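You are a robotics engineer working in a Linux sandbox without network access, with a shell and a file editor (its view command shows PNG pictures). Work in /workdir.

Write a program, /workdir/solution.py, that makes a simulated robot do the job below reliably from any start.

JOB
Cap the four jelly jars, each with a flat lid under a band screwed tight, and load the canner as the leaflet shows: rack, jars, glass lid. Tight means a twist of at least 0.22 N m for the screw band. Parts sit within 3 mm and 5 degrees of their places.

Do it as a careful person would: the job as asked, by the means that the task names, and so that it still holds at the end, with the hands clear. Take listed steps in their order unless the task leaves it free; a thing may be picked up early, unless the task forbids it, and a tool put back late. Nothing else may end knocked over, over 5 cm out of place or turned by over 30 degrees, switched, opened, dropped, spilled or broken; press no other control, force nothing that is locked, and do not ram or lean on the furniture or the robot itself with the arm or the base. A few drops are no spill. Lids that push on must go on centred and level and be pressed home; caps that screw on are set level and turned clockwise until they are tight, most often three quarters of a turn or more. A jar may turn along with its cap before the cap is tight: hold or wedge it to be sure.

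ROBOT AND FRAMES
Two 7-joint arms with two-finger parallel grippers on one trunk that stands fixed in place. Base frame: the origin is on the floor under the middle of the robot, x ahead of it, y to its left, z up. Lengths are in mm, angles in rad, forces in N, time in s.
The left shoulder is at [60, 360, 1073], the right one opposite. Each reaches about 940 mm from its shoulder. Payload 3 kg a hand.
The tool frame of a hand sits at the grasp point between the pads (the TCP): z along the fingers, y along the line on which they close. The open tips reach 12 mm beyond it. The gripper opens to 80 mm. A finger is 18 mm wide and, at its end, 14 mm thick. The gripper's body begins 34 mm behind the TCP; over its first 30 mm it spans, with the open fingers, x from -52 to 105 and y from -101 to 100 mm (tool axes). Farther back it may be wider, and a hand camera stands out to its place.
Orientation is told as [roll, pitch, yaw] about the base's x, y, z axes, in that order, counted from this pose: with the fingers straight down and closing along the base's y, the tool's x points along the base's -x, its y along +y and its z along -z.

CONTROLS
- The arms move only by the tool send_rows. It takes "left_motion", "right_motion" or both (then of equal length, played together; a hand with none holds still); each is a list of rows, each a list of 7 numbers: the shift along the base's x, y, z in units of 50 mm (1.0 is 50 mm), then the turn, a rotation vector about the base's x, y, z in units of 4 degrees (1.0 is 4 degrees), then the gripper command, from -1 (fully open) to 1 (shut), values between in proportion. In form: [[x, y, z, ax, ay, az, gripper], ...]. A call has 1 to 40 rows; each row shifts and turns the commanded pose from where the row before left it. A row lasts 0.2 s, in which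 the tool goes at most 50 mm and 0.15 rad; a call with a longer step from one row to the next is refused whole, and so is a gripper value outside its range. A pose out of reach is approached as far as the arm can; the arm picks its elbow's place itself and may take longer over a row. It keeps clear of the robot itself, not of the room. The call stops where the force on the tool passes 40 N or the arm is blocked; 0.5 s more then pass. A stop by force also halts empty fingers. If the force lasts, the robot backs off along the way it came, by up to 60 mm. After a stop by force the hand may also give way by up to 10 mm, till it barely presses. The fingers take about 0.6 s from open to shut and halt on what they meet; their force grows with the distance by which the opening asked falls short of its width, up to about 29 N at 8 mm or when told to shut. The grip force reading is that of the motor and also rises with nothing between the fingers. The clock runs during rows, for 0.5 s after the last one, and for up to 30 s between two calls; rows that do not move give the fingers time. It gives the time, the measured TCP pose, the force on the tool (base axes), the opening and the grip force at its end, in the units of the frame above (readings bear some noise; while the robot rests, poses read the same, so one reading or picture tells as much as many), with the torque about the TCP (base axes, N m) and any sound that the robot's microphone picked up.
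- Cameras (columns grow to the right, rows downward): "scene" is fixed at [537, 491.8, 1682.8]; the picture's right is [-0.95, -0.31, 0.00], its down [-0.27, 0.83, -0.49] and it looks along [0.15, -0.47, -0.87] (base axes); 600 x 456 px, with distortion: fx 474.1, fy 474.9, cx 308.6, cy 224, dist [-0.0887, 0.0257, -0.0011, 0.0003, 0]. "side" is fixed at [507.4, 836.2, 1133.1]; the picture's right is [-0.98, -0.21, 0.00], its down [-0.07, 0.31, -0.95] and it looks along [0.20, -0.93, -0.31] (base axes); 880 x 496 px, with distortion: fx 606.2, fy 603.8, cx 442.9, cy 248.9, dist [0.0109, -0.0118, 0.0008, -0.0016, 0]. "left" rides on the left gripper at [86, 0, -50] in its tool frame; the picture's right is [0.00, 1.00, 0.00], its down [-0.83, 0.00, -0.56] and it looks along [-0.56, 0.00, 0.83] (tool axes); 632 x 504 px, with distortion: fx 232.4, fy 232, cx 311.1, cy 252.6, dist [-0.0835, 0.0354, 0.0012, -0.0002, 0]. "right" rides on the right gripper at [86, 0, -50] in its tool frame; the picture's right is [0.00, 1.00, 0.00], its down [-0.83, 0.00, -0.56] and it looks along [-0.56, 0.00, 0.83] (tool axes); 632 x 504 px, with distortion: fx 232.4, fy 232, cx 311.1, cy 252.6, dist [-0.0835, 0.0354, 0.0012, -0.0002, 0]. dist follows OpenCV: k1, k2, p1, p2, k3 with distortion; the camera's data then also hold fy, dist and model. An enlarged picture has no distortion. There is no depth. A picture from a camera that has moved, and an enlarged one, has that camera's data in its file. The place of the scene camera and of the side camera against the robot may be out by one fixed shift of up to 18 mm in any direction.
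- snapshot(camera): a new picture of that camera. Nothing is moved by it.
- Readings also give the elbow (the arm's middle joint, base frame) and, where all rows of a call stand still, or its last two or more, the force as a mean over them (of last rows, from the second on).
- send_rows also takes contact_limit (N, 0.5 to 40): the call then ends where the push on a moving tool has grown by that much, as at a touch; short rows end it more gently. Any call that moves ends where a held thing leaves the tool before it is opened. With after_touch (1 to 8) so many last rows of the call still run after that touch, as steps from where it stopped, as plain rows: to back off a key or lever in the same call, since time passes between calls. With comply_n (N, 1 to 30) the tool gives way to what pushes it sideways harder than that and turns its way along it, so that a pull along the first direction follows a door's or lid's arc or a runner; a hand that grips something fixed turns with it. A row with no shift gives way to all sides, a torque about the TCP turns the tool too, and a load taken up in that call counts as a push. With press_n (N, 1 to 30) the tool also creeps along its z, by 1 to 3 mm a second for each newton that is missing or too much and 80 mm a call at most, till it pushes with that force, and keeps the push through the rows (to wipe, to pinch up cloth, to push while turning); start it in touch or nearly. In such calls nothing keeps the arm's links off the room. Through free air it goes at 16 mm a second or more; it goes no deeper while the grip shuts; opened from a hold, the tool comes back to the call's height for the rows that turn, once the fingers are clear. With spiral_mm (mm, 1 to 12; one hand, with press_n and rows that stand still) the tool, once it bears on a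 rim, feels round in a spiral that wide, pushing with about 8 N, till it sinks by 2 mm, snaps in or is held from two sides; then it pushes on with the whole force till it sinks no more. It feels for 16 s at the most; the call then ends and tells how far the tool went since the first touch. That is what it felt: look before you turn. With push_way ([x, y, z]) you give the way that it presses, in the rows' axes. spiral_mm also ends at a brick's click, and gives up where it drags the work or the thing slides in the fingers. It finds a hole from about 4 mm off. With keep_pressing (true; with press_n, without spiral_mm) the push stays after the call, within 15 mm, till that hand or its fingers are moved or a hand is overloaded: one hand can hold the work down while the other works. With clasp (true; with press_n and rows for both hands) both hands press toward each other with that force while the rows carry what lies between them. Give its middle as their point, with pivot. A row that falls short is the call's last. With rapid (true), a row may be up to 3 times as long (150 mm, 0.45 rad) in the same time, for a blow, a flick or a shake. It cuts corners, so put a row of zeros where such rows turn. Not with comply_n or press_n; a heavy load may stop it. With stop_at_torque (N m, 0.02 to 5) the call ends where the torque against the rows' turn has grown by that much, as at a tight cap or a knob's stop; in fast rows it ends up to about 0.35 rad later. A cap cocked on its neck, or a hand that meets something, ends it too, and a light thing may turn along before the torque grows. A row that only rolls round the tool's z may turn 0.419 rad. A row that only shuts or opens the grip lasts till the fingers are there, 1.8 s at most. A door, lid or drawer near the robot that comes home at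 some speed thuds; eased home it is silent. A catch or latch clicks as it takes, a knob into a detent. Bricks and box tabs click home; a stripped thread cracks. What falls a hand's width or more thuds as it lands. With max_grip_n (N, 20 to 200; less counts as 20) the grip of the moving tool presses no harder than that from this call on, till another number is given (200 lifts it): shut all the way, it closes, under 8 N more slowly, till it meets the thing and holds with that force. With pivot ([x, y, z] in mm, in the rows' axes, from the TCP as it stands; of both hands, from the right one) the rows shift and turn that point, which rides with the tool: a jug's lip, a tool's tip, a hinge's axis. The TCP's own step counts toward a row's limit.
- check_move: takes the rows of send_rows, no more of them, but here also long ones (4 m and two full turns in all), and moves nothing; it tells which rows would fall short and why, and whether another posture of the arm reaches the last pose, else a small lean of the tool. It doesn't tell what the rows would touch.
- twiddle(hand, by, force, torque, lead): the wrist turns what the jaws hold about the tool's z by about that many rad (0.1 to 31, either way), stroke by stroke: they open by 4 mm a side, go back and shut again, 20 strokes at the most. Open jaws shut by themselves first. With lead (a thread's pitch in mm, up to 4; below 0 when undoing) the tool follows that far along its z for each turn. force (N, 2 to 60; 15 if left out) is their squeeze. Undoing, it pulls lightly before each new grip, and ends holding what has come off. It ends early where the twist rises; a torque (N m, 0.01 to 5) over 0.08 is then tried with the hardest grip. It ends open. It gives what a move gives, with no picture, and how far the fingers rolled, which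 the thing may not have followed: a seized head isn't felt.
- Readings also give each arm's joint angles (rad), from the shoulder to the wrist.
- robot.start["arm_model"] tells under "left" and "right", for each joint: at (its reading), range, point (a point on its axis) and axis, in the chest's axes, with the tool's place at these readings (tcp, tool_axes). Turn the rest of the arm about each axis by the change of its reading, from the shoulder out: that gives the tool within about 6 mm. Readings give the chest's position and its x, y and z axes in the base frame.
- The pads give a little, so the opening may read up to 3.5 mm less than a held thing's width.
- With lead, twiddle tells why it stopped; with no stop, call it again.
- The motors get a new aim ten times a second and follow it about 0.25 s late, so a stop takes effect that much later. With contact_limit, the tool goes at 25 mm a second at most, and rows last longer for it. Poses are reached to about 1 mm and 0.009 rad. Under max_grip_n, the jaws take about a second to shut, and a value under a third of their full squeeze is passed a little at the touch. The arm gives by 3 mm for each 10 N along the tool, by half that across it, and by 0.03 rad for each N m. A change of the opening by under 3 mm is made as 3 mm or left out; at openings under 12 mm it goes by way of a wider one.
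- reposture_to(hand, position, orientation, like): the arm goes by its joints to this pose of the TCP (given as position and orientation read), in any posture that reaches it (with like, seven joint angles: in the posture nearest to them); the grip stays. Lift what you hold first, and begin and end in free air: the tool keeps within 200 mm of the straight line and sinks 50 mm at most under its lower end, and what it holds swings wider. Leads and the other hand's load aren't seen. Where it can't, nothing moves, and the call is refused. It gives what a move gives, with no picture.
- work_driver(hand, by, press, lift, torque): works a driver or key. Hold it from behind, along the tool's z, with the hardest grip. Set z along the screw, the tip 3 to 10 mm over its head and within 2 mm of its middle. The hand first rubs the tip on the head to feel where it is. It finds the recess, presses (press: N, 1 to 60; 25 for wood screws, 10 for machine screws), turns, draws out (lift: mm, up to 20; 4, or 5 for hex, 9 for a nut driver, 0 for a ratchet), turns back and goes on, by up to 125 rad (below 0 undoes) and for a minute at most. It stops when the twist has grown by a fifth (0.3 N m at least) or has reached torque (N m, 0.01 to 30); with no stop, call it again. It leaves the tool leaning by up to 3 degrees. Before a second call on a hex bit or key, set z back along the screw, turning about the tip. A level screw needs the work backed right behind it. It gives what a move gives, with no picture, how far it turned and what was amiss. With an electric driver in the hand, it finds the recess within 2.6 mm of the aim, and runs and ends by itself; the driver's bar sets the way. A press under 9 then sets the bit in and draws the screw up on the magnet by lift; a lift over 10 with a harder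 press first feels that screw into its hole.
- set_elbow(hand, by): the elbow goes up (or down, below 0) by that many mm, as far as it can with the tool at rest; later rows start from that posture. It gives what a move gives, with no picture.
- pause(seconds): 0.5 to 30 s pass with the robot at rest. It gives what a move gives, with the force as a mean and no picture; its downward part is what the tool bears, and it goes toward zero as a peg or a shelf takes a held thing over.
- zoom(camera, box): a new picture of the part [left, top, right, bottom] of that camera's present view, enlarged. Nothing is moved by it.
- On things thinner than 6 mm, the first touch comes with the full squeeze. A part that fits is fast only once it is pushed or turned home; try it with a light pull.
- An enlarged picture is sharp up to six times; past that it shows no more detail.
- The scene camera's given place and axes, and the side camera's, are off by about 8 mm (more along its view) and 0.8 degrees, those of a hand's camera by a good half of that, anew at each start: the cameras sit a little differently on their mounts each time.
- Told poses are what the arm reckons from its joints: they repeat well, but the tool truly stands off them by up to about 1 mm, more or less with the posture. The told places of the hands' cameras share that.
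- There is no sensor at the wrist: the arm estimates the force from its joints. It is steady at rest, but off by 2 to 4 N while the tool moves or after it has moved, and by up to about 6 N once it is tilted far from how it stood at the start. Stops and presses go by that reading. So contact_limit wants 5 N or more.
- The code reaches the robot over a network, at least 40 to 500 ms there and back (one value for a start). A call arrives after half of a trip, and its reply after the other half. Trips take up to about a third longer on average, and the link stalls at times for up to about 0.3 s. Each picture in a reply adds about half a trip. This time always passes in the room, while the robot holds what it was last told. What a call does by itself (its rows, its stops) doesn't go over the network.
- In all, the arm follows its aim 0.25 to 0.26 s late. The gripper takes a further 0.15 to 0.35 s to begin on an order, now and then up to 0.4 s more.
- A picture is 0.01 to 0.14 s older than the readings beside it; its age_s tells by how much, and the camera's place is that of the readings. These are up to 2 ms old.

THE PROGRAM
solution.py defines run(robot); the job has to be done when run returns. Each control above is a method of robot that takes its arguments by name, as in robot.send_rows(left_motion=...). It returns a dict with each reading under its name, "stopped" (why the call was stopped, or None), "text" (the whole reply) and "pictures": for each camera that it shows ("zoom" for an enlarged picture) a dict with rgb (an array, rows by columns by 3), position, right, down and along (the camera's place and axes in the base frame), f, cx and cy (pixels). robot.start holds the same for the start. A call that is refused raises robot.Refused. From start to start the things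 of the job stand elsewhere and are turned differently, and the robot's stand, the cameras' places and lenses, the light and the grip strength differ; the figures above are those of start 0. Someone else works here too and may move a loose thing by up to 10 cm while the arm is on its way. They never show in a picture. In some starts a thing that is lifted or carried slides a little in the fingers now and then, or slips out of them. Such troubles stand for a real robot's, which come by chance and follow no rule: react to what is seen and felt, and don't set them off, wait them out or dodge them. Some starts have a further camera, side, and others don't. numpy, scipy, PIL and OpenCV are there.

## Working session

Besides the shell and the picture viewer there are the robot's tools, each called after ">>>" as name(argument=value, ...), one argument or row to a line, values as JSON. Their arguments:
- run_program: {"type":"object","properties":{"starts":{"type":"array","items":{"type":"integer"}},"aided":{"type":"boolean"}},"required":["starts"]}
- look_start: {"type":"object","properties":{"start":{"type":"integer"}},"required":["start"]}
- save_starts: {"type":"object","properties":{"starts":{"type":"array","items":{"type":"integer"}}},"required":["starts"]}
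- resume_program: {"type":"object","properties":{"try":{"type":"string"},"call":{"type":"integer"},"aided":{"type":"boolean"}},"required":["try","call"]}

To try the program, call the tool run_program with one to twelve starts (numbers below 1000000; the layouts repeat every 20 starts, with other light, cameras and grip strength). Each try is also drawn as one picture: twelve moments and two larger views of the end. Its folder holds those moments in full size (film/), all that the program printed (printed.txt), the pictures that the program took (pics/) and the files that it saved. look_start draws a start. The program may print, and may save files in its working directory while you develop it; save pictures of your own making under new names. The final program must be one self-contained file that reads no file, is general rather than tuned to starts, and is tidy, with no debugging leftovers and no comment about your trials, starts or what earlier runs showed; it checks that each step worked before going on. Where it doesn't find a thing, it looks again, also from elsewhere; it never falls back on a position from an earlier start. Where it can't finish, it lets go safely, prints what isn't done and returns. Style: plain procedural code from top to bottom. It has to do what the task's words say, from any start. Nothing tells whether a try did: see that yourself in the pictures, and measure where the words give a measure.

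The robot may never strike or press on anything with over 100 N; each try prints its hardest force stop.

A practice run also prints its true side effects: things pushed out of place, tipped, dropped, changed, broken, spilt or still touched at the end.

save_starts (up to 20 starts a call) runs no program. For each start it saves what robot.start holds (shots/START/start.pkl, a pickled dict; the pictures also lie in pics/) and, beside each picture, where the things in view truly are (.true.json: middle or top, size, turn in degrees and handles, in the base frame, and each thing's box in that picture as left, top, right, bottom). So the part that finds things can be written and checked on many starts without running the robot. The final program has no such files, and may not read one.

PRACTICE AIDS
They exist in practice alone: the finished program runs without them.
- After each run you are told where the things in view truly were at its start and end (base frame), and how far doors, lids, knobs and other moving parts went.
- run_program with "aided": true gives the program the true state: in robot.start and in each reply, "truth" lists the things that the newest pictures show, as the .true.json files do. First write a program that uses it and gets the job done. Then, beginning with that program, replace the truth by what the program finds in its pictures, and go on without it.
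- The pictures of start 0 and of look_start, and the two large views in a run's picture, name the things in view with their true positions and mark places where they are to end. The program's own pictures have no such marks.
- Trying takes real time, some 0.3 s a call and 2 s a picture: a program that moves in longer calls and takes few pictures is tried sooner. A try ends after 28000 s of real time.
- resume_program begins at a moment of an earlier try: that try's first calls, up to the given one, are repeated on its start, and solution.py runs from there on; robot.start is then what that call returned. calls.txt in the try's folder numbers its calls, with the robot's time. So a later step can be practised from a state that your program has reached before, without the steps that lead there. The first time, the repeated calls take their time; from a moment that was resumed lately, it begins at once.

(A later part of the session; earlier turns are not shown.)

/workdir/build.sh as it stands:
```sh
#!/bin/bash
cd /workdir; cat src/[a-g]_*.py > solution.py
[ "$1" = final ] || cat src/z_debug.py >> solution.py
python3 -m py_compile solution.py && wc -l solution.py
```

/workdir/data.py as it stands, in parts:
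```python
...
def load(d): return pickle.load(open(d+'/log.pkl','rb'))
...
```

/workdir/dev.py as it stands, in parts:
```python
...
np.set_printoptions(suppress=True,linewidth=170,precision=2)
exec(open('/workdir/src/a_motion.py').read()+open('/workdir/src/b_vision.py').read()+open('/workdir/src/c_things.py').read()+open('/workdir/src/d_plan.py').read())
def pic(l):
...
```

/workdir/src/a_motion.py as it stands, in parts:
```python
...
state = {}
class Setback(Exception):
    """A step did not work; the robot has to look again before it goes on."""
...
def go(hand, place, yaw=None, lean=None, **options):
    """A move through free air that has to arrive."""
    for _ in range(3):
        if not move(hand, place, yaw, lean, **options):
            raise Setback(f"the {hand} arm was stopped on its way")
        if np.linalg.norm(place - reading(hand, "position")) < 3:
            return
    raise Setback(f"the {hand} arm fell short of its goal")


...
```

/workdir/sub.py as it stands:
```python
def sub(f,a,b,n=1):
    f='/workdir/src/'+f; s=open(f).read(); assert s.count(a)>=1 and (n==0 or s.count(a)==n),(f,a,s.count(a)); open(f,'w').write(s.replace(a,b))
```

```bash
cd /workdir && cat > chk27.py <<'E'
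import numpy as np
# canner(x,y,yaw) rack(x,y,yaw) glass(x,y) jars[(x,y,jar yaw,band yaw)]
D={
311:((760,-72,-2),(760,-72,-92),(760,-72),[(799,-114,-41,-137),(722,-31,-110,153),(802,-32,-46,-142),(720,-111,-44,-142)]),
312:((686,-28,-4),(686,-28,-93),(686,-28),[(648,14,-160,104),(643,-66,-65,-160),(728,9,-67,-164),(724,-71,-107,153)]),
313:((773,-19,4),(772,-19,-86),(771,-19),[(813,-56,162,68),(729,17,-76,-170),(811,22,130,35),(735,-61,-23,-116)]),
314:((730,-26,-2),(730,-26,-93),(730,-25),[(768,-68,-64,-159),(692,16,-154,109),(689,-64,-68,-164),(771,12,-69,-164)]),
315:((654,-1,1),(655,-1,-89),(654,-1),[(614,39,-156,108),(615,-41,-53,-145),(693,40,-146,118),(695,-40,-96,169)]),
316:((730,-24,3),(730,-24,-88),(731,-24),[(772,-63,-59,-154),(688,14,-147,118),(692,-66,-60,-155),(768,17,-74,-170)]),
317:((740,-31,-1),(740,-30,-91),(740,-29),[(779,-71,-58,-153),(699,11,-127,137),(698,-70,78,-20),(780,9,-66,-161)]),
318:((739,-26,-1),(739,-27,-91),(740,-27),[(777,-69,-53,-148),(701,14,-129,136),(780,12,99,4),(699,-66,-70,-168)]),
300:((697,-32,3),(697,-31,-87),(696,-31),[(655,7,-151,113),(658,-74,-49,-145),(735,10,7,-90),(739,-69,61,-36)]),
309:((727,-23,0),(727,-24,-90),(727,-25),[(767,-65,-58,-153),(687,16,-135,130),(687,-64,-93,171),(769,16,-74,-167)]),
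308:((763,-15,-2),(762,-14,-92),(762,-14),[(802,-56,150,53),(723,28,9,-87),(720,-53,-61,-157),(802,26,61,-34)]),
302:((771,14,2),(772,14,-88),(769,14),[(730,53,-132,132),(813,-25,-95,171),(732,-28,-123,139),(809,55,65,-32)]),
}
def report(D):
  for s,(c,r,g,J) in D.items():
    def P(p): 
        a=np.radians(p[2]); R=np.array([[np.cos(a),-np.sin(a)],[np.sin(a),np.cos(a)]])
        return np.array(p[:2])+np.array([[40,40],[40,-40],[-40,40],[-40,-40]])@R.T
    e=lambda p,j:np.linalg.norm(P(p)-j[:2],axis=1).min()
    print(s,'rack %.1f mm %d deg'%(np.hypot(r[0]-c[0],r[1]-c[1]),(r[2]-c[2]+45)%90-45),'glass %.1f'%np.hypot(g[0]-c[0],g[1]-c[1]),
      'jars/rack',*['%.1f'%e(r,np.array(j)) for j in J],'jars/canner',*['%.1f'%e(c,np.array(j)) for j in J],'band-jar',*[(j[3]-j[2]+180)%360-180 for j in J])
if __name__=='__main__': report(D)
E
python3 chk27.py; for s in 312 315 317 300; do echo == $s; awk '{if($2-p>7) print $0, "dt", $2-p; p=$2}' runs/027_start$s/calls.txt | head -20; done; ls runs/027_start312/pics | tail -5
```

```text
311 rack 0.0 mm 0 deg glass 0.0 jars/rack 0.8 0.7 1.6 1.4 jars/canner 0.8 0.7 1.6 1.4 band-jar -96 -97 -96 -98
312 rack 0.0 mm 1 deg glass 0.0 jars/rack 0.2 1.0 0.9 1.0 jars/canner 1.1 0.9 0.7 0.9 band-jar -96 -95 -97 -100
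313 rack 1.0 mm 0 deg glass 2.0 jars/rack 1.7 1.2 2.5 0.7 jars/canner 2.7 1.7 1.9 1.1 band-jar -94 -94 -95 -93
314 rack 0.0 mm -1 deg glass 1.0 jars/rack 0.2 0.2 1.0 1.0 jars/canner 0.9 0.9 0.7 0.7 band-jar -95 -97 -96 -95
315 rack 1.0 mm 0 deg glass 0.0 jars/rack 0.8 1.0 1.3 0.8 jars/canner 1.0 0.8 0.4 0.4 band-jar -96 -92 -96 -95
316 rack 0.0 mm -1 deg glass 1.0 jars/rack 0.8 0.9 0.9 0.7 jars/canner 1.1 0.2 0.2 1.0 band-jar -95 -95 -95 -96
317 rack 1.0 mm 0 deg glass 2.0 jars/rack 0.4 1.7 1.5 0.8 jars/canner 0.8 2.1 1.3 1.0 band-jar -95 -96 -98 -95
318 rack 1.0 mm 0 deg glass 1.4 jars/rack 1.8 1.3 0.4 0.8 jars/canner 2.6 1.5 1.3 1.0 band-jar -95 -95 -95 -98
300 rack 1.0 mm 0 deg glass 1.4 jars/rack 0.2 1.5 1.0 0.2 jars/canner 1.1 1.1 0.2 0.9 band-jar -96 -96 -97 -97
309 rack 1.0 mm 0 deg glass 2.0 jars/rack 1.0 0.0 0.0 2.0 jars/canner 2.0 1.0 1.0 2.2 band-jar -95 -95 -96 -93
308 rack 1.4 mm 0 deg glass 1.4 jars/rack 1.6 0.8 0.8 2.0 jars/canner 0.6 2.2 1.7 3.4 band-jar -97 -96 -96 -95
302 rack 1.0 mm 0 deg glass 2.0 jars/rack 0.8 0.6 1.6 1.6 jars/canner 0.6 0.8 0.8 0.7 band-jar -96 -94 -98 -97
== 312
99 168.2 s send_rows dt 8
105 186.3 s send_rows dt 8.1
220 373.2 s send_rows dt 8.1
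226 392.8 s send_rows dt 8
332 564.5 s send_rows dt 7.3
340 581.9 s send_rows dt 8.1
346 601.6 s send_rows dt 7.8
482 826.2 s send_rows dt 8.1
488 844.4 s send_rows dt 7.9
547 954.3 s send_rows dt 8.3
691 1187.0 s send_rows dt 7.3
== 315
105 191.8 s send_rows dt 8
111 210.6 s send_rows dt 8.2
226 412.2 s send_rows dt 8
232 430.9 s send_rows dt 7.9
354 642.6 s send_rows dt 8.2
360 661.6 s send_rows dt 8
486 887.5 s send_rows dt 7.6
494 906.6 s send_rows dt 8.2
500 925.4 s send_rows dt 8
549 1020.4 s send_rows dt 8.9
561 1044.7 s send_rows dt 7.6
709 1299.7 s send_rows dt 7.1
== 317
99 192.6 s send_rows dt 8.3
105 212.3 s send_rows dt 8.2
259 504.6 s send_rows dt 8.3
265 526.3 s send_rows dt 8.3
380 744.4 s send_rows dt 8.3
386 764.0 s send_rows dt 8
423 838.5 s send_rows dt 8.2
433 864.4 s send_rows dt 8.3
439 884.9 s send_rows dt 8.3
575 1145.2 s send_rows dt 8
581 1164.9 s send_rows dt 8.3
639 1288.8 s send_rows dt 10.5
641 1296.8 s send_rows dt 7.6
733 1476.5 s send_rows dt 8.3
739 1493.0 s send_rows dt 7.7
819 1642.8 s send_rows dt 7.3
== 300
99 187.4 s send_rows dt 8.1
105 207.0 s send_rows dt 8.2
224 422.5 s send_rows dt 8.2
230 442.1 s send_rows dt 8
351 660.6 s send_rows dt 8.1
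357 680.1 s send_rows dt 8
493 932.8 s send_rows dt 8.1
499 953.5 s send_rows dt 8.2
554 1057.2 s send_rows dt 7.3
570 1095.2 s send_rows dt 8.3
638 1225.7 s send_rows dt 8.3
659 1264.9 s send_rows dt 7.3
755 1437.9 s send_rows dt 9.4
765 1462.2 s send_rows dt 9.2
775 1486.0 s send_rows dt 9.2
809_zoom.png
810_zoom.json
810_zoom.png
818_zoom.json
818_zoom.png
```

View /workdir/runs/027_start317/film.png

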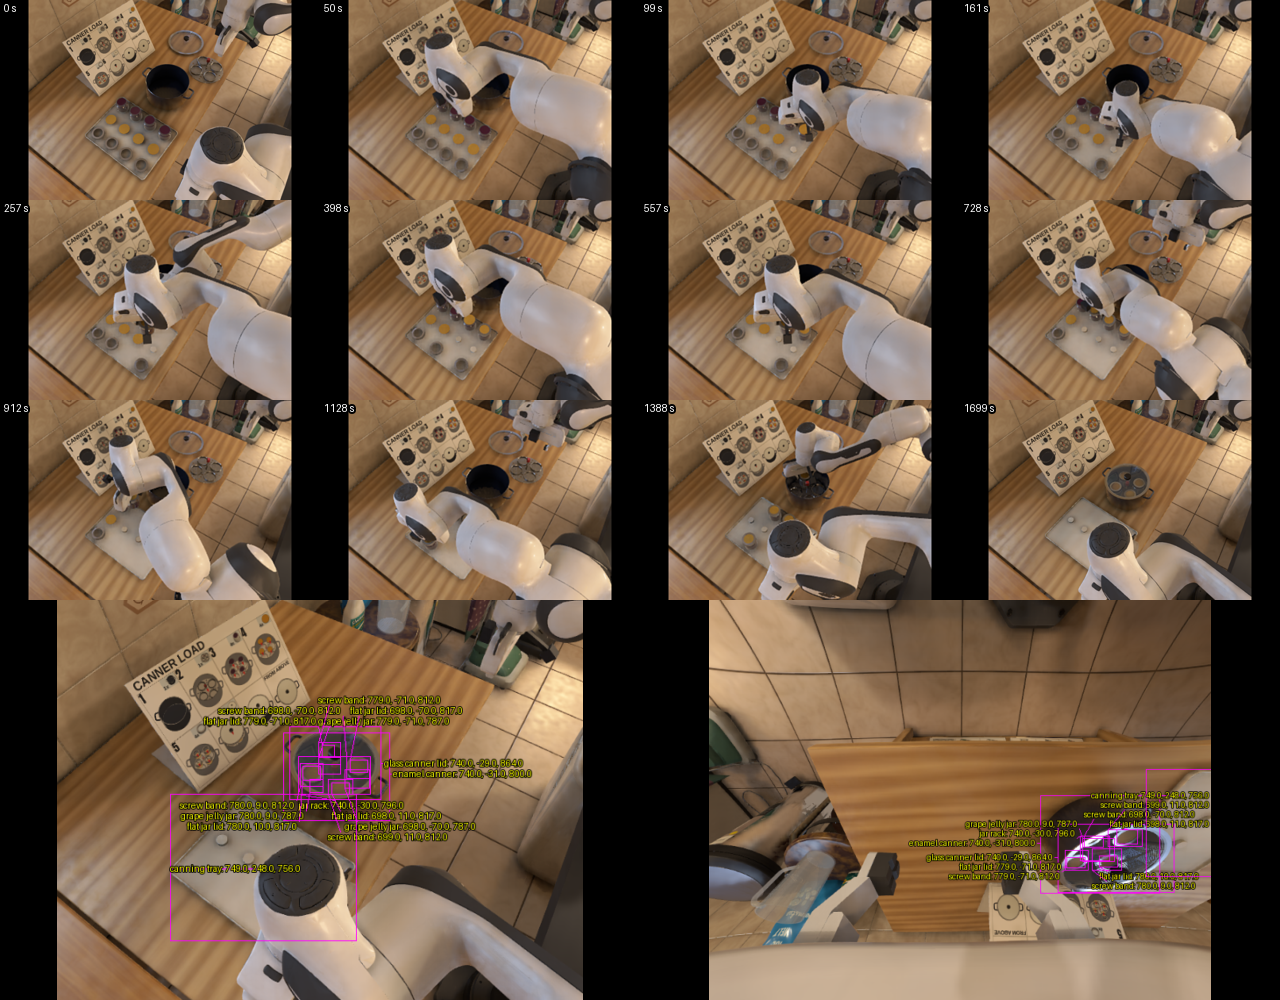

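```bash
cd /workdir && ls runs/027_start312/pics | head -8; cat runs/027_start312/pics/$(ls runs/027_start312/pics | grep zoom.json | sed -n 30p); echo; cat runs/027_start312/printed.txt; ls runs/027_start312/film; cat src/z_debug.py; cat lg.sh fl.sh
```

```text
000_left.json
000_left.png
000_right.json
000_right.png
000_scene.json
000_scene.png
000_side.json
000_side.png
{"position": [699.3, 171.6, 907.5], "right": [-0.3126, -0.9499, -0.0007], "down": [-0.7894, 0.2593, 0.5564], "along": [-0.5283, 0.1744, -0.8309], "f": 904.1, "cx": 281.9, "cy": 132.6, "age_s": 0.021}
Setback: the left arm was stopped on its way.
Done: the jars are capped and the canner is loaded.
00_0s.png
01_35s.png
02_88s.png
03_127s.png
04_208s.png
05_293s.png
06_452s.png
07_634s.png
08_785s.png
09_920s.png
10_1134s.png
11_1292s.png


# ---- debug harness ----
import pickle as _pk, sys as _sys, traceback as _tb
np.set_printoptions(suppress=True, linewidth=200, precision=2)
_LOG=[]; _N=[0]
def _stack():
    f=_sys._getframe(2); n=[]
    while f and f.f_code.co_name not in('_run0','run','attempt'):
        if not f.f_code.co_name.startswith(('_','<')) and f.f_code.co_name not in ('move','go','cap_jars','fetch','bring_down','seat_with_right','load_jars','hover_over'): n.append(f.f_code.co_name)
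        f=f.f_back
    return '/'.join(n[::-1])
_call=call
def call(control,**a):
    r=_call(control,**a); _N[0]+=1
    if control=='send_rows':
        h='left' if 'left_motion' in a else 'right'
        notes=[l for l in r['text'].split('\n') if not l.startswith(('time:','left_','right_','chest')) and 'allow a turn' not in l and l.strip()]
        p,ax=tool(h); y=np.arctan2(-ax[0,1],ax[1,1]); l=np.arctan2(ax[:,2]@heading(y),-ax[2,2])
        f=_sys._getframe(1); e=(' e%s'%(p-f.f_locals['here']).round(1)) if f.f_code.co_name=='move' else ''
        print(f"   . {_N[0]} t{r['time']:.0f} {_stack()} {h[0]} {p}{e} y{y:.3f} l{l:.3f} w{r[h+'_width']} g{r[h+'_gripper_force']} F{r[h+'_wrist_force']} M{r[h+'_moment'][2]}"+(f" R{r['right_moment'][2]}" if 'twist' in _stack() else ""),*(['NOTE']+notes if notes else []))
    elif 'truth' in r:
        t=r['truth']; state['truth']=t['things'] if isinstance(t,dict) else t
    return r
_fit=fit
_NAMES={'flat lid':'flat jar lid','lidded jar':'flat jar lid','band':'screw band','capped jar':'screw band','open jar':'grape jelly jar','tray':'canning tray','rack':'jar rack','canner':'enamel canner','glass lid':'glass canner lid'}
def fit(picture,kind,outline,guess,span,rise,tilts=()):
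    pose,s=_fit(picture,kind,outline,guess,span,rise,tilts)
    T=sorted([t for t in state.get('truth',[]) if t['name']==_NAMES[kind]],key=lambda t:np.linalg.norm(np.array(t['centre'])-pose[:3]))[:1]
    print(f"FIT {_N[0]} {_stack()} {kind} {pose[:3]} {np.degrees(pose[3:]).round(1)} d{(pose-guess)[:3].round(1)} s{s:.2f}/{len(outline)}",*[f"| {t['centre'][:2]} {t['foot_top_z'][1]} y{t['yaw']} t{t['tilt']}" for t in T])
    _LOG.append(dict(n=_N[0],where=_stack(),kind=kind,outline=outline,guess=guess.copy(),pose=pose.copy(),support=s,truth=T,all=state.get('truth'),pic={k:v for k,v in picture.items() if k not in('shades','rgb')}))
    return pose,s
_matches=matches
def matches(*a,**k):
    r=_matches(*a,**k)
    if _sys._getframe(1).f_code.co_name=='has_slid':
        f=_sys._getframe(1).f_locals; print(f"HELD unslid {r[0][1]:.2f} fit {f['score']:.2f} d{(r[0][0]-f['guess'])[:3].round(1)}",'SLID' if f['score']>r[0][1]+0.1 else '')
    if _sys._getframe(1).f_code.co_name=='check_unmoved':
        th=_sys._getframe(1).f_locals['thing']; T=sorted([t for t in state.get('truth',[]) if t['name']==_NAMES[th['kind']]],key=lambda t:np.linalg.norm(np.array(t['centre'])-th['pose'][:3]))[:1]
        print(f"CHK {_N[0]} {_stack()} {th['kind']} {th['pose'][:3]} d{(r[0][0]-th['pose'])[:3].round(1)} s{r[0][1]:.2f}/{len(a[1])}",*[f"| {t['centre'][:2]} {t['foot_top_z'][1]}" for t in T])
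    return r
_spot=spot_goods
def spot_goods(pictures,kinds,middle,*a):
    g=_spot(pictures,kinds,middle,*a)
    print('GOODS',_N[0],*[t['kind']+str(t['pose'][:3].round().astype(int).tolist()).replace(' ','') for t in sorted(g,key=lambda t:t['kind'])])
    _LOG.append(dict(n=_N[0],where='goods',middle=middle,truth=state.get('truth'),pics=[{k:v for k,v in p.items() if k not in('shades','rgb')} for p in pictures]))
    return g
_solve=solve_mount
def solve_mount(*a):
    v,m=_solve(*a); print('MOUNT',v[:7],len(m),np.percentile(m,[50,80,100])); return v,m
_plan=plan
def plan(hand,thing,goal):
    w=_plan(hand,thing,goal)
    if _sys._getframe(1).f_code.co_name=='pick': print('PLAN',hand,thing['kind'],*[f'{k} {v:.2f}' for k,v in w.items()])
    return w
_tint=tint
def tint(picture,points):
    t=_tint(picture,points); w=_sys._getframe(1).f_code.co_name
    if w=='has_caught' or _stack().endswith('locate/tints_fit') and abs(hues(picture,points)[1]-picture['cast']-0.22)<0.08: print('TINT',_N[0],_stack(),t,np.round(hues(picture,points),2),'cast %.2f'%picture['cast'])
    return t
_bring=bring_down
def bring_down(hand,*a):
    t=_bring(hand,*a); print('TOUCH',_N[0],_stack(),state['held'][hand]['kind'],'%.1f'%t,'cast %.2f'%state['cast'][hand]); return t
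_run0=run
def run(robot):
    try: _run0(robot)
    except Exception: print(_tb.format_exc())
    _pk.dump(_LOG,open('log.pkl','wb'))
    print(' '*2600+'end')
#!/bin/bash
# usage: lg.sh run [all]
f=$(ls -d /workdir/runs/$1*)
for d in $f; do echo "== $d"
if [ "$2" = all ]; then cat $d/printed.txt; else grep -v '^   \. ' $d/printed.txt; fi | grep -v '^$' | sed 's/cap_next\///; s/\[0. 0. 0.\] //; s/  */ /g; s/\[ /[/g; s/ \]/]/g' | cut -c1-${W:-170}
done
#!/bin/bash
# fl.sh run from to
W=400 ./lg.sh $1 all | sed -n "$2,$3p" | grep -v "view/travel\|recover/set\|recover/travel\|search\|take_hold/travel\|put/travel\|withdraw\|park/" | sed 's/lay_band/lb/; s/lay_lid/ll/; s/take_hold/th/; s/set_opening/so/; s/NOTE stopped in row/ST/; s/(left hand): the force on the tool changed.*//; s/(right hand): the force on the tool changed.*//; s/NOTE stops so far.*//; s/check_unmoved/cu/' | awk '!/th\/lower/ || /ST/' | cut -c1-${C:-150}
```

```bash
cd /workdir && cat > seq.py <<'E'
import sys,glob,json,numpy as np
def seq(run):
    calls=[l.split() for l in open(f'runs/{run}/calls.txt')]
    z=sorted(glob.glob(f'runs/{run}/pics/*_zoom.json'),key=lambda p:int(p.split('/')[-1].split('_')[0]))
    zi=iter(z); out=[]; p=0
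    for c in calls:
        t=float(c[1])
        if c[3]=='zoom':
            f=next(zi); j=json.load(open(f)); out.append((int(c[0]),t,t-p,f.split('/')[-1][:-10],j))
        else: out.append((int(c[0]),t,t-p,None,None))
        p=t
    return out
if __name__=='__main__':
    S=seq(sys.argv[1])
    if len(sys.argv)>2:
        for n,t,dt,f,j in S[int(sys.argv[2])-1:int(sys.argv[3])]:
            print(n,t,'%.1f'%dt,*([f,j['position'],'yaw %.2f'%np.arctan2(j['right'][0],-j['right'][1]),'f',j['f']] if f else []))
    else:
        print(sys.argv[1],[(n,t) for n,t,dt,f,j in S if f and j['f']<420 and j['position'][2]>1020])
E
for s in 312 315 317 300; do python3 seq.py 027_start$s; done
```

```text
027_start312 [(3, 5.6), (11, 20.5), (19, 34.9), (21, 39.5), (23, 43.5), (25, 46.8), (27, 49.9), (534, 923.5), (548, 954.7), (550, 960.1), (552, 962.5), (574, 999.2), (576, 1002.5), (581, 1014.4), (607, 1057.7), (633, 1095.6), (659, 1134.2), (680, 1162.8), (682, 1165.6), (684, 1169.3), (686, 1173.4), (688, 1176.6), (690, 1179.7), (704, 1200.2), (731, 1246.1), (733, 1249.7), (735, 1253.0), (757, 1287.8)]
027_start315 [(3, 6.0), (9, 18.0), (17, 30.6), (25, 46.5), (27, 51.7), (29, 56.1), (31, 59.7), (33, 63.1), (548, 1011.5), (562, 1045.2), (564, 1050.6), (566, 1054.0), (568, 1057.3), (592, 1100.6), (594, 1103.6), (599, 1115.6), (625, 1161.2), (651, 1202.6), (677, 1243.8), (698, 1274.3), (700, 1277.4), (702, 1281.0), (704, 1285.8), (706, 1289.3), (708, 1292.6), (722, 1314.5), (749, 1362.2), (751, 1366.4), (753, 1369.9), (775, 1408.3)]
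027_start317 [(3, 6.0), (11, 23.1), (19, 39.8), (21, 45.0), (23, 49.8), (25, 53.6), (27, 57.3), (202, 388.8), (204, 393.5), (206, 398.2), (208, 402.0), (210, 405.6), (412, 808.9), (414, 814.1), (416, 818.0), (418, 822.8), (420, 826.6), (422, 830.3), (626, 1252.2), (640, 1289.2), (642, 1297.1), (644, 1300.9), (666, 1343.3), (668, 1346.9), (672, 1353.6), (699, 1407.1), (720, 1441.8), (722, 1446.9), (724, 1450.9), (726, 1455.0), (728, 1460.8), (730, 1464.6), (732, 1468.2), (742, 1497.5), (768, 1545.9), (794, 1592.5), (821, 1645.6), (823, 1649.9), (825, 1654.2), (847, 1694.8)]
027_start300 [(3, 5.9), (11, 22.7), (19, 38.8), (21, 43.7), (23, 48.4), (25, 52.0), (27, 55.5), (553, 1049.9), (557, 1062.0), (571, 1095.6), (573, 1101.1), (575, 1104.2), (597, 1144.6), (599, 1147.8), (604, 1160.6), (625, 1194.3), (627, 1197.4), (629, 1201.3), (631, 1204.9), (633, 1210.2), (635, 1214.0), (637, 1217.4), (645, 1235.1), (671, 1285.1), (697, 1330.5), (723, 1374.7), (744, 1408.5), (746, 1412.3), (748, 1416.5), (750, 1421.4), (752, 1425.0), (754, 1428.5), (760, 1446.0), (762, 1449.3), (764, 1453.0), (770, 1469.6), (772, 1473.3), (774, 1476.8), (788, 1503.6), (815, 1554.5), (817, 1558.7), (819, 1562.1), (838, 1593.5), (840, 1598.1), (842, 1601.8), (864, 1641.2), (866, 1645.9), (868, 1649.5), (890, 1689.3)]
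```

```bash
cd /workdir && echo 312; python3 seq.py 027_start312 662 682; echo 315; python3 seq.py 027_start315 680 700; echo 317a;  python3 seq.py 027_start317 394 414; echo 317b; python3 seq.py 027_start317 702 722; echo 300; python3 seq.py 027_start300 820 868
```

```text
312
662 1139.1 3.0
663 1139.2 0.1 722 [625.0, 208.2, 937.3] yaw 0.94 f 473.8
664 1140.8 1.6
665 1142.4 1.6
666 1142.5 0.1 725 [668.3, 268.3, 909.8] yaw 0.94 f 919.8
667 1144.7 2.2
668 1145.9 1.2
669 1147.2 1.3
670 1148.9 1.7
671 1150.3 1.4
672 1151.9 1.6
673 1152.8 0.9
674 1154.3 1.5
675 1155.3 1.0
676 1156.2 0.9
677 1157.4 1.2
678 1158.5 1.1
679 1162.7 4.2
680 1162.8 0.1 739 [555.3, -25.1, 1080.7] yaw 3.11 f 341.9
681 1165.5 2.7
682 1165.6 0.1 741 [625.9, -25.4, 1060.3] yaw 3.11 f 363.1
315
680 1249.1 2.9
681 1249.3 0.2 740 [618.9, 177.0, 936.3] yaw 0.94 f 495.9
682 1251.2 1.9
683 1253.0 1.8
684 1253.3 0.3 743 [652.9, 242.0, 909.0] yaw 1.08 f 914.3
685 1255.6 2.3
686 1257.0 1.4
687 1258.5 1.5
688 1259.9 1.4
689 1261.4 1.5
690 1262.9 1.5
691 1263.8 0.9
692 1265.2 1.4
693 1266.3 1.1
694 1267.3 1.0
695 1268.7 1.4
696 1269.9 1.2
697 1274.1 4.2
698 1274.3 0.2 757 [522.1, 3.7, 1080.9] yaw 3.11 f 346.2
699 1277.1 2.8
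700 1277.4 0.3 759 [592.2, 1.5, 1060.6] yaw 3.11 f 370.3
317a
394 776.2 0.4 446 [798.2, 162.4, 937.0] yaw -0.25 f 485.6
395 778.4 2.2
396 780.3 1.9
397 780.7 0.4 449 [869.8, 186.0, 908.1] yaw 0.24 f 885.0
398 783.2 2.5
399 784.8 1.6
400 786.3 1.5
401 788.3 2.0
402 790.0 1.7
403 792.0 2.0
404 793.1 1.1
405 794.6 1.5
406 795.8 1.2
407 796.9 1.1
408 798.0 1.1
409 799.2 1.2
410 802.9 3.7
411 808.6 5.7
412 808.9 0.3 464 [607.8, -25.1, 1079.4] yaw 3.11 f 344.0
413 813.7 4.8
414 814.1 0.4 467 [616.8, 253.1, 1079.8] yaw 3.11 f 251.1
317b
702 1414.5 4.5
703 1414.8 0.3 766 [788.1, 320.8, 938.3] yaw -2.05 f 487.6
704 1416.9 2.1
705 1418.8 1.9
706 1419.1 0.3 769 [754.6, 259.0, 916.5] yaw -2.05 f 885.0
707 1421.6 2.5
708 1423.2 1.6
709 1424.7 1.5
710 1426.7 2.0
711 1428.4 1.7
712 1429.9 1.5
713 1431.0 1.1
714 1432.5 1.5
715 1433.7 1.2
716 1434.8 1.1
717 1436.3 1.5
718 1437.5 1.2
719 1441.4 3.9
720 1441.8 0.4 783 [609.7, -26.1, 1080.5] yaw 3.11 f 344.0
721 1446.5 4.7
722 1446.9 0.4 785 [711.6, -83.0, 1060.9] yaw -2.05 f 365.9
300
820 1566.9 4.8
821 1567.2 0.3 884 [771.8, -416.4, 970.5] yaw -2.89 f 379.8
822 1569.1 1.9
823 1572.1 3.0
824 1572.4 0.3 887 [755.4, -420.1, 879.5] yaw -2.89 f 305.2
825 1574.8 2.4
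826 1576.3 1.5
827 1578.0 1.7
828 1579.9 1.9
829 1581.7 1.8
830 1582.8 1.1
831 1584.0 1.2
832 1585.2 1.2
833 1586.2 1.0
834 1587.9 1.7
835 1589.7 1.8
836 1590.9 1.2
837 1593.2 2.3
838 1593.5 0.3 902 [709.8, -395.3, 1079.4] yaw 3.11 f 353.0
839 1597.8 4.3
840 1598.1 0.3 904 [565.7, -26.8, 1079.7] yaw 3.11 f 340.7
841 1601.4 3.3
842 1601.8 0.4 906 [635.5, -28.9, 1059.1] yaw 3.11 f 361.8
843 1606.6 4.8
844 1607.0 0.4 908 [769.9, -410.9, 970.2] yaw -2.96 f 378.5
845 1609.4 2.4
846 1612.3 2.9
847 1612.7 0.4 911 [754.4, -414.2, 879.6] yaw -2.96 f 303.6
848 1615.2 2.5
849 1616.6 1.4
850 1618.2 1.6
851 1620.4 2.2
852 1622.0 1.6
853 1623.6 1.6
854 1624.6 1.0
855 1626.0 1.4
856 1627.3 1.3
857 1628.3 1.0
858 1630.0 1.7
859 1631.2 1.2
860 1632.4 1.2
861 1636.2 3.8
862 1636.5 0.3 926 [664.9, -28.6, 1080.6] yaw 3.11 f 485.6
863 1640.9 4.4
864 1641.2 0.3 928 [709.1, -394.4, 1080.4] yaw 3.11 f 353.0
865 1645.6 4.4
866 1645.9 0.3 930 [566.3, -25.9, 1080.5] yaw 3.11 f 341.9
867 1649.2 3.3
868 1649.5 0.3 932 [636.3, -28.3, 1060.4] yaw 3.11 f 363.1
```

```bash
cd /workdir && cat > solution.py <<'E'
def run(robot):
    print(robot.start["stopped"])
    print("\n".join(l for l in robot.start["text"].split("\n") if "joint" not in l and "elbow" not in l and "chest" not in l))
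E
```

```text
(no output)
```

>>> resume_program(
  try="027_start312",
  call=672,
)

```text
start 312: the program ran to its end; ended at 1152 s after 0 calls; force stops 0; side effects: none; picture: runs/028_start312/film.png
truly, at the start (base frame, mm): enamel canner middle [745.0, -24.0, 800.0], turned -3.0 degrees; jar rack middle [654.0, -251.0, 792.0], turned -84.0 degrees; glass canner lid middle [843.0, -402.0, 771.0], turned -89.0 degrees; grape jelly jar middle [618.0, 199.0, 784.0], turned -95.0 degrees; flat jar lid middle [625.0, 282.0, 765.0], turned -95.0 degrees; grape jelly jar middle [697.0, 192.0, 784.0], turned -95.0 degrees; flat jar lid middle [705.0, 274.0, 765.0], turned -95.0 degrees; grape jelly jar middle [777.0, 184.0, 784.0], turned -95.0 degrees; flat jar lid middle [784.0, 267.0, 765.0], turned -95.0 degrees; grape jelly jar middle [857.0, 177.0, 784.0], turned -95.0 degrees; flat jar lid middle [864.0, 260.0, 765.0], turned -95.0 degrees; screw band middle [633.0, 364.0, 761.0], turned -95.0 degrees; screw band middle [712.0, 357.0, 761.0], turned -95.0 degrees; screw band middle [792.0, 350.0, 761.0], turned -95.0 degrees; screw band middle [872.0, 342.0, 761.0], turned -95.0 degrees; canning tray middle [745.0, 271.0, 756.0], turned -95.0 degrees
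truly, at the end (base frame, mm): enamel canner middle [686.0, -28.0, 800.0], turned -4.0 degrees; jar rack middle [686.0, -28.0, 796.0], turned -93.0 degrees; glass canner lid middle [843.0, -402.0, 771.0], turned -89.0 degrees; grape jelly jar middle [617.0, 198.0, 784.0], turned -63.0 degrees; flat jar lid middle [617.0, 198.0, 814.0], turned -64.0 degrees; grape jelly jar middle [643.0, -66.0, 787.0], turned -65.0 degrees; flat jar lid middle [643.0, -66.0, 817.0], turned -65.0 degrees; grape jelly jar middle [728.0, 9.0, 787.0], turned -67.0 degrees; flat jar lid middle [728.0, 9.0, 817.0], turned -68.0 degrees; grape jelly jar middle [724.0, -71.0, 787.0], turned -107.0 degrees; flat jar lid middle [724.0, -71.0, 817.0], turned -113.0 degrees; screw band middle [728.0, 9.0, 812.0], turned -164.0 degrees; screw band middle [617.0, 198.0, 809.0], turned -160.0 degrees; screw band middle [643.0, -66.0, 812.0], turned -160.0 degrees; screw band middle [724.0, -71.0, 812.0], turned 153.0 degrees; canning tray middle [745.0, 271.0, 756.0], turned -95.0 degrees
stopped in row 4 (left hand): the held thing left the tool; the commanded pose is now the measured one
time: 1151.9
left_position: [617.9, 198.2, 904.1]
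left_orientation: [-0.003, 0.002, -2.194]
left_wrist_force: [-2.6, 0.2, 0.4]
left_moment: [0.05, -0.28, 0.03]
left_width: 0.0
left_gripper_force: 0.1
right_position: [519.8, -349.7, 1020.2]
right_orientation: [0.004, -0.002, 0.0]
right_wrist_force: [1.0, -0.2, -1.1]
right_moment: [0.01, 0.06, -0.04]
right_width: 43.9
right_gripper_force: 0.1
stopped in row 4 (left hand): the held thing left the tool; the commanded pose is now the measured one
```

>>> resume_program(
  try="027_start317",
  call=403,
)

```text
start 317: the program ran to its end; ended at 792 s after 0 calls; force stops 0; side effects: none; picture: runs/029_start317/film.png
truly, at the start (base frame, mm): enamel canner middle [740.0, -31.0, 800.0], turned -1.0 degrees; jar rack middle [645.0, -277.0, 792.0], turned -90.0 degrees; glass canner lid middle [840.0, -400.0, 771.0], turned -90.0 degrees; grape jelly jar middle [625.0, 170.0, 784.0], turned -92.0 degrees; flat jar lid middle [629.0, 253.0, 765.0], turned -92.0 degrees; grape jelly jar middle [705.0, 167.0, 784.0], turned -92.0 degrees; flat jar lid middle [709.0, 250.0, 765.0], turned -92.0 degrees; grape jelly jar middle [785.0, 163.0, 784.0], turned -92.0 degrees; flat jar lid middle [789.0, 246.0, 765.0], turned -92.0 degrees; grape jelly jar middle [865.0, 160.0, 784.0], turned -92.0 degrees; flat jar lid middle [868.0, 243.0, 765.0], turned -92.0 degrees; screw band middle [632.0, 336.0, 761.0], turned -92.0 degrees; screw band middle [712.0, 332.0, 761.0], turned -92.0 degrees; screw band middle [792.0, 329.0, 761.0], turned -92.0 degrees; screw band middle [872.0, 326.0, 761.0], turned -92.0 degrees; canning tray middle [749.0, 248.0, 756.0], turned -92.0 degrees
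truly, at the end (base frame, mm): enamel canner middle [740.0, -31.0, 800.0], turned -1.0 degrees; jar rack middle [645.0, -277.0, 792.0], turned -90.0 degrees; glass canner lid middle [840.0, -400.0, 771.0], turned -90.0 degrees; grape jelly jar middle [627.0, 171.0, 784.0], turned -58.0 degrees; flat jar lid middle [627.0, 171.0, 814.0], turned -58.0 degrees; grape jelly jar middle [707.0, 168.0, 784.0], turned -58.0 degrees; flat jar lid middle [707.0, 168.0, 814.0], turned -59.0 degrees; grape jelly jar middle [787.0, 165.0, 784.0], turned 161.0 degrees; flat jar lid middle [787.0, 164.0, 814.0], turned 161.0 degrees; grape jelly jar middle [865.0, 160.0, 784.0], turned -92.0 degrees; flat jar lid middle [869.0, 243.0, 765.0], turned -92.0 degrees; screw band middle [787.0, 165.0, 809.0], turned 68.0 degrees; screw band middle [627.0, 171.0, 809.0], turned -153.0 degrees; screw band middle [707.0, 168.0, 809.0], turned -154.0 degrees; screw band middle [872.0, 326.0, 761.0], turned -92.0 degrees; canning tray middle [749.0, 248.0, 756.0], turned -92.0 degrees
stopped in row 5 (left hand): the held thing left the tool; the commanded pose is now the measured one
time: 792.0
left_position: [786.5, 165.3, 920.9]
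left_orientation: [-0.002, 0.0, -2.901]
left_wrist_force: [-0.6, 0.0, -1.4]
left_moment: [0.03, 0.08, -0.11]
left_width: 0.0
left_gripper_force: 27.3
right_position: [600.5, -150.3, 1060.0]
right_orientation: [0.005, -0.003, 1.574]
right_wrist_force: [0.6, 1.4, 0.5]
right_moment: [0.11, -0.05, -0.12]
right_width: 79.6
right_gripper_force: 0.0
stopped in row 5 (left hand): the held thing left the tool; the commanded pose is now the measured one
```

```bash
cd /workdir && cp sol_027.py solution.py
```

```text
(no output)
```

```bash
cd /workdir && python3 - <<'E'
from sub import sub
sub('a_motion.py','''raise Setback(f"the {hand} arm was stopped on its way")''','''raise Setback(f"the {hand} arm was {state['readings']['stopped']}")''')
E
./build.sh final && diff sol_027.py solution.py; awk 'length>120' solution.py | wc -l; python3 -m pyflakes solution.py 2>/dev/null; grep -n -i -E "start [0-9]|trial|debug|pickle|open\(" solution.py; cp solution.py sol_030.py
```

```text
1283 solution.py
114c114
<             raise Setback(f"the {hand} arm was stopped on its way")
---
>             raise Setback(f"the {hand} arm was {state['readings']['stopped']}")
0
```

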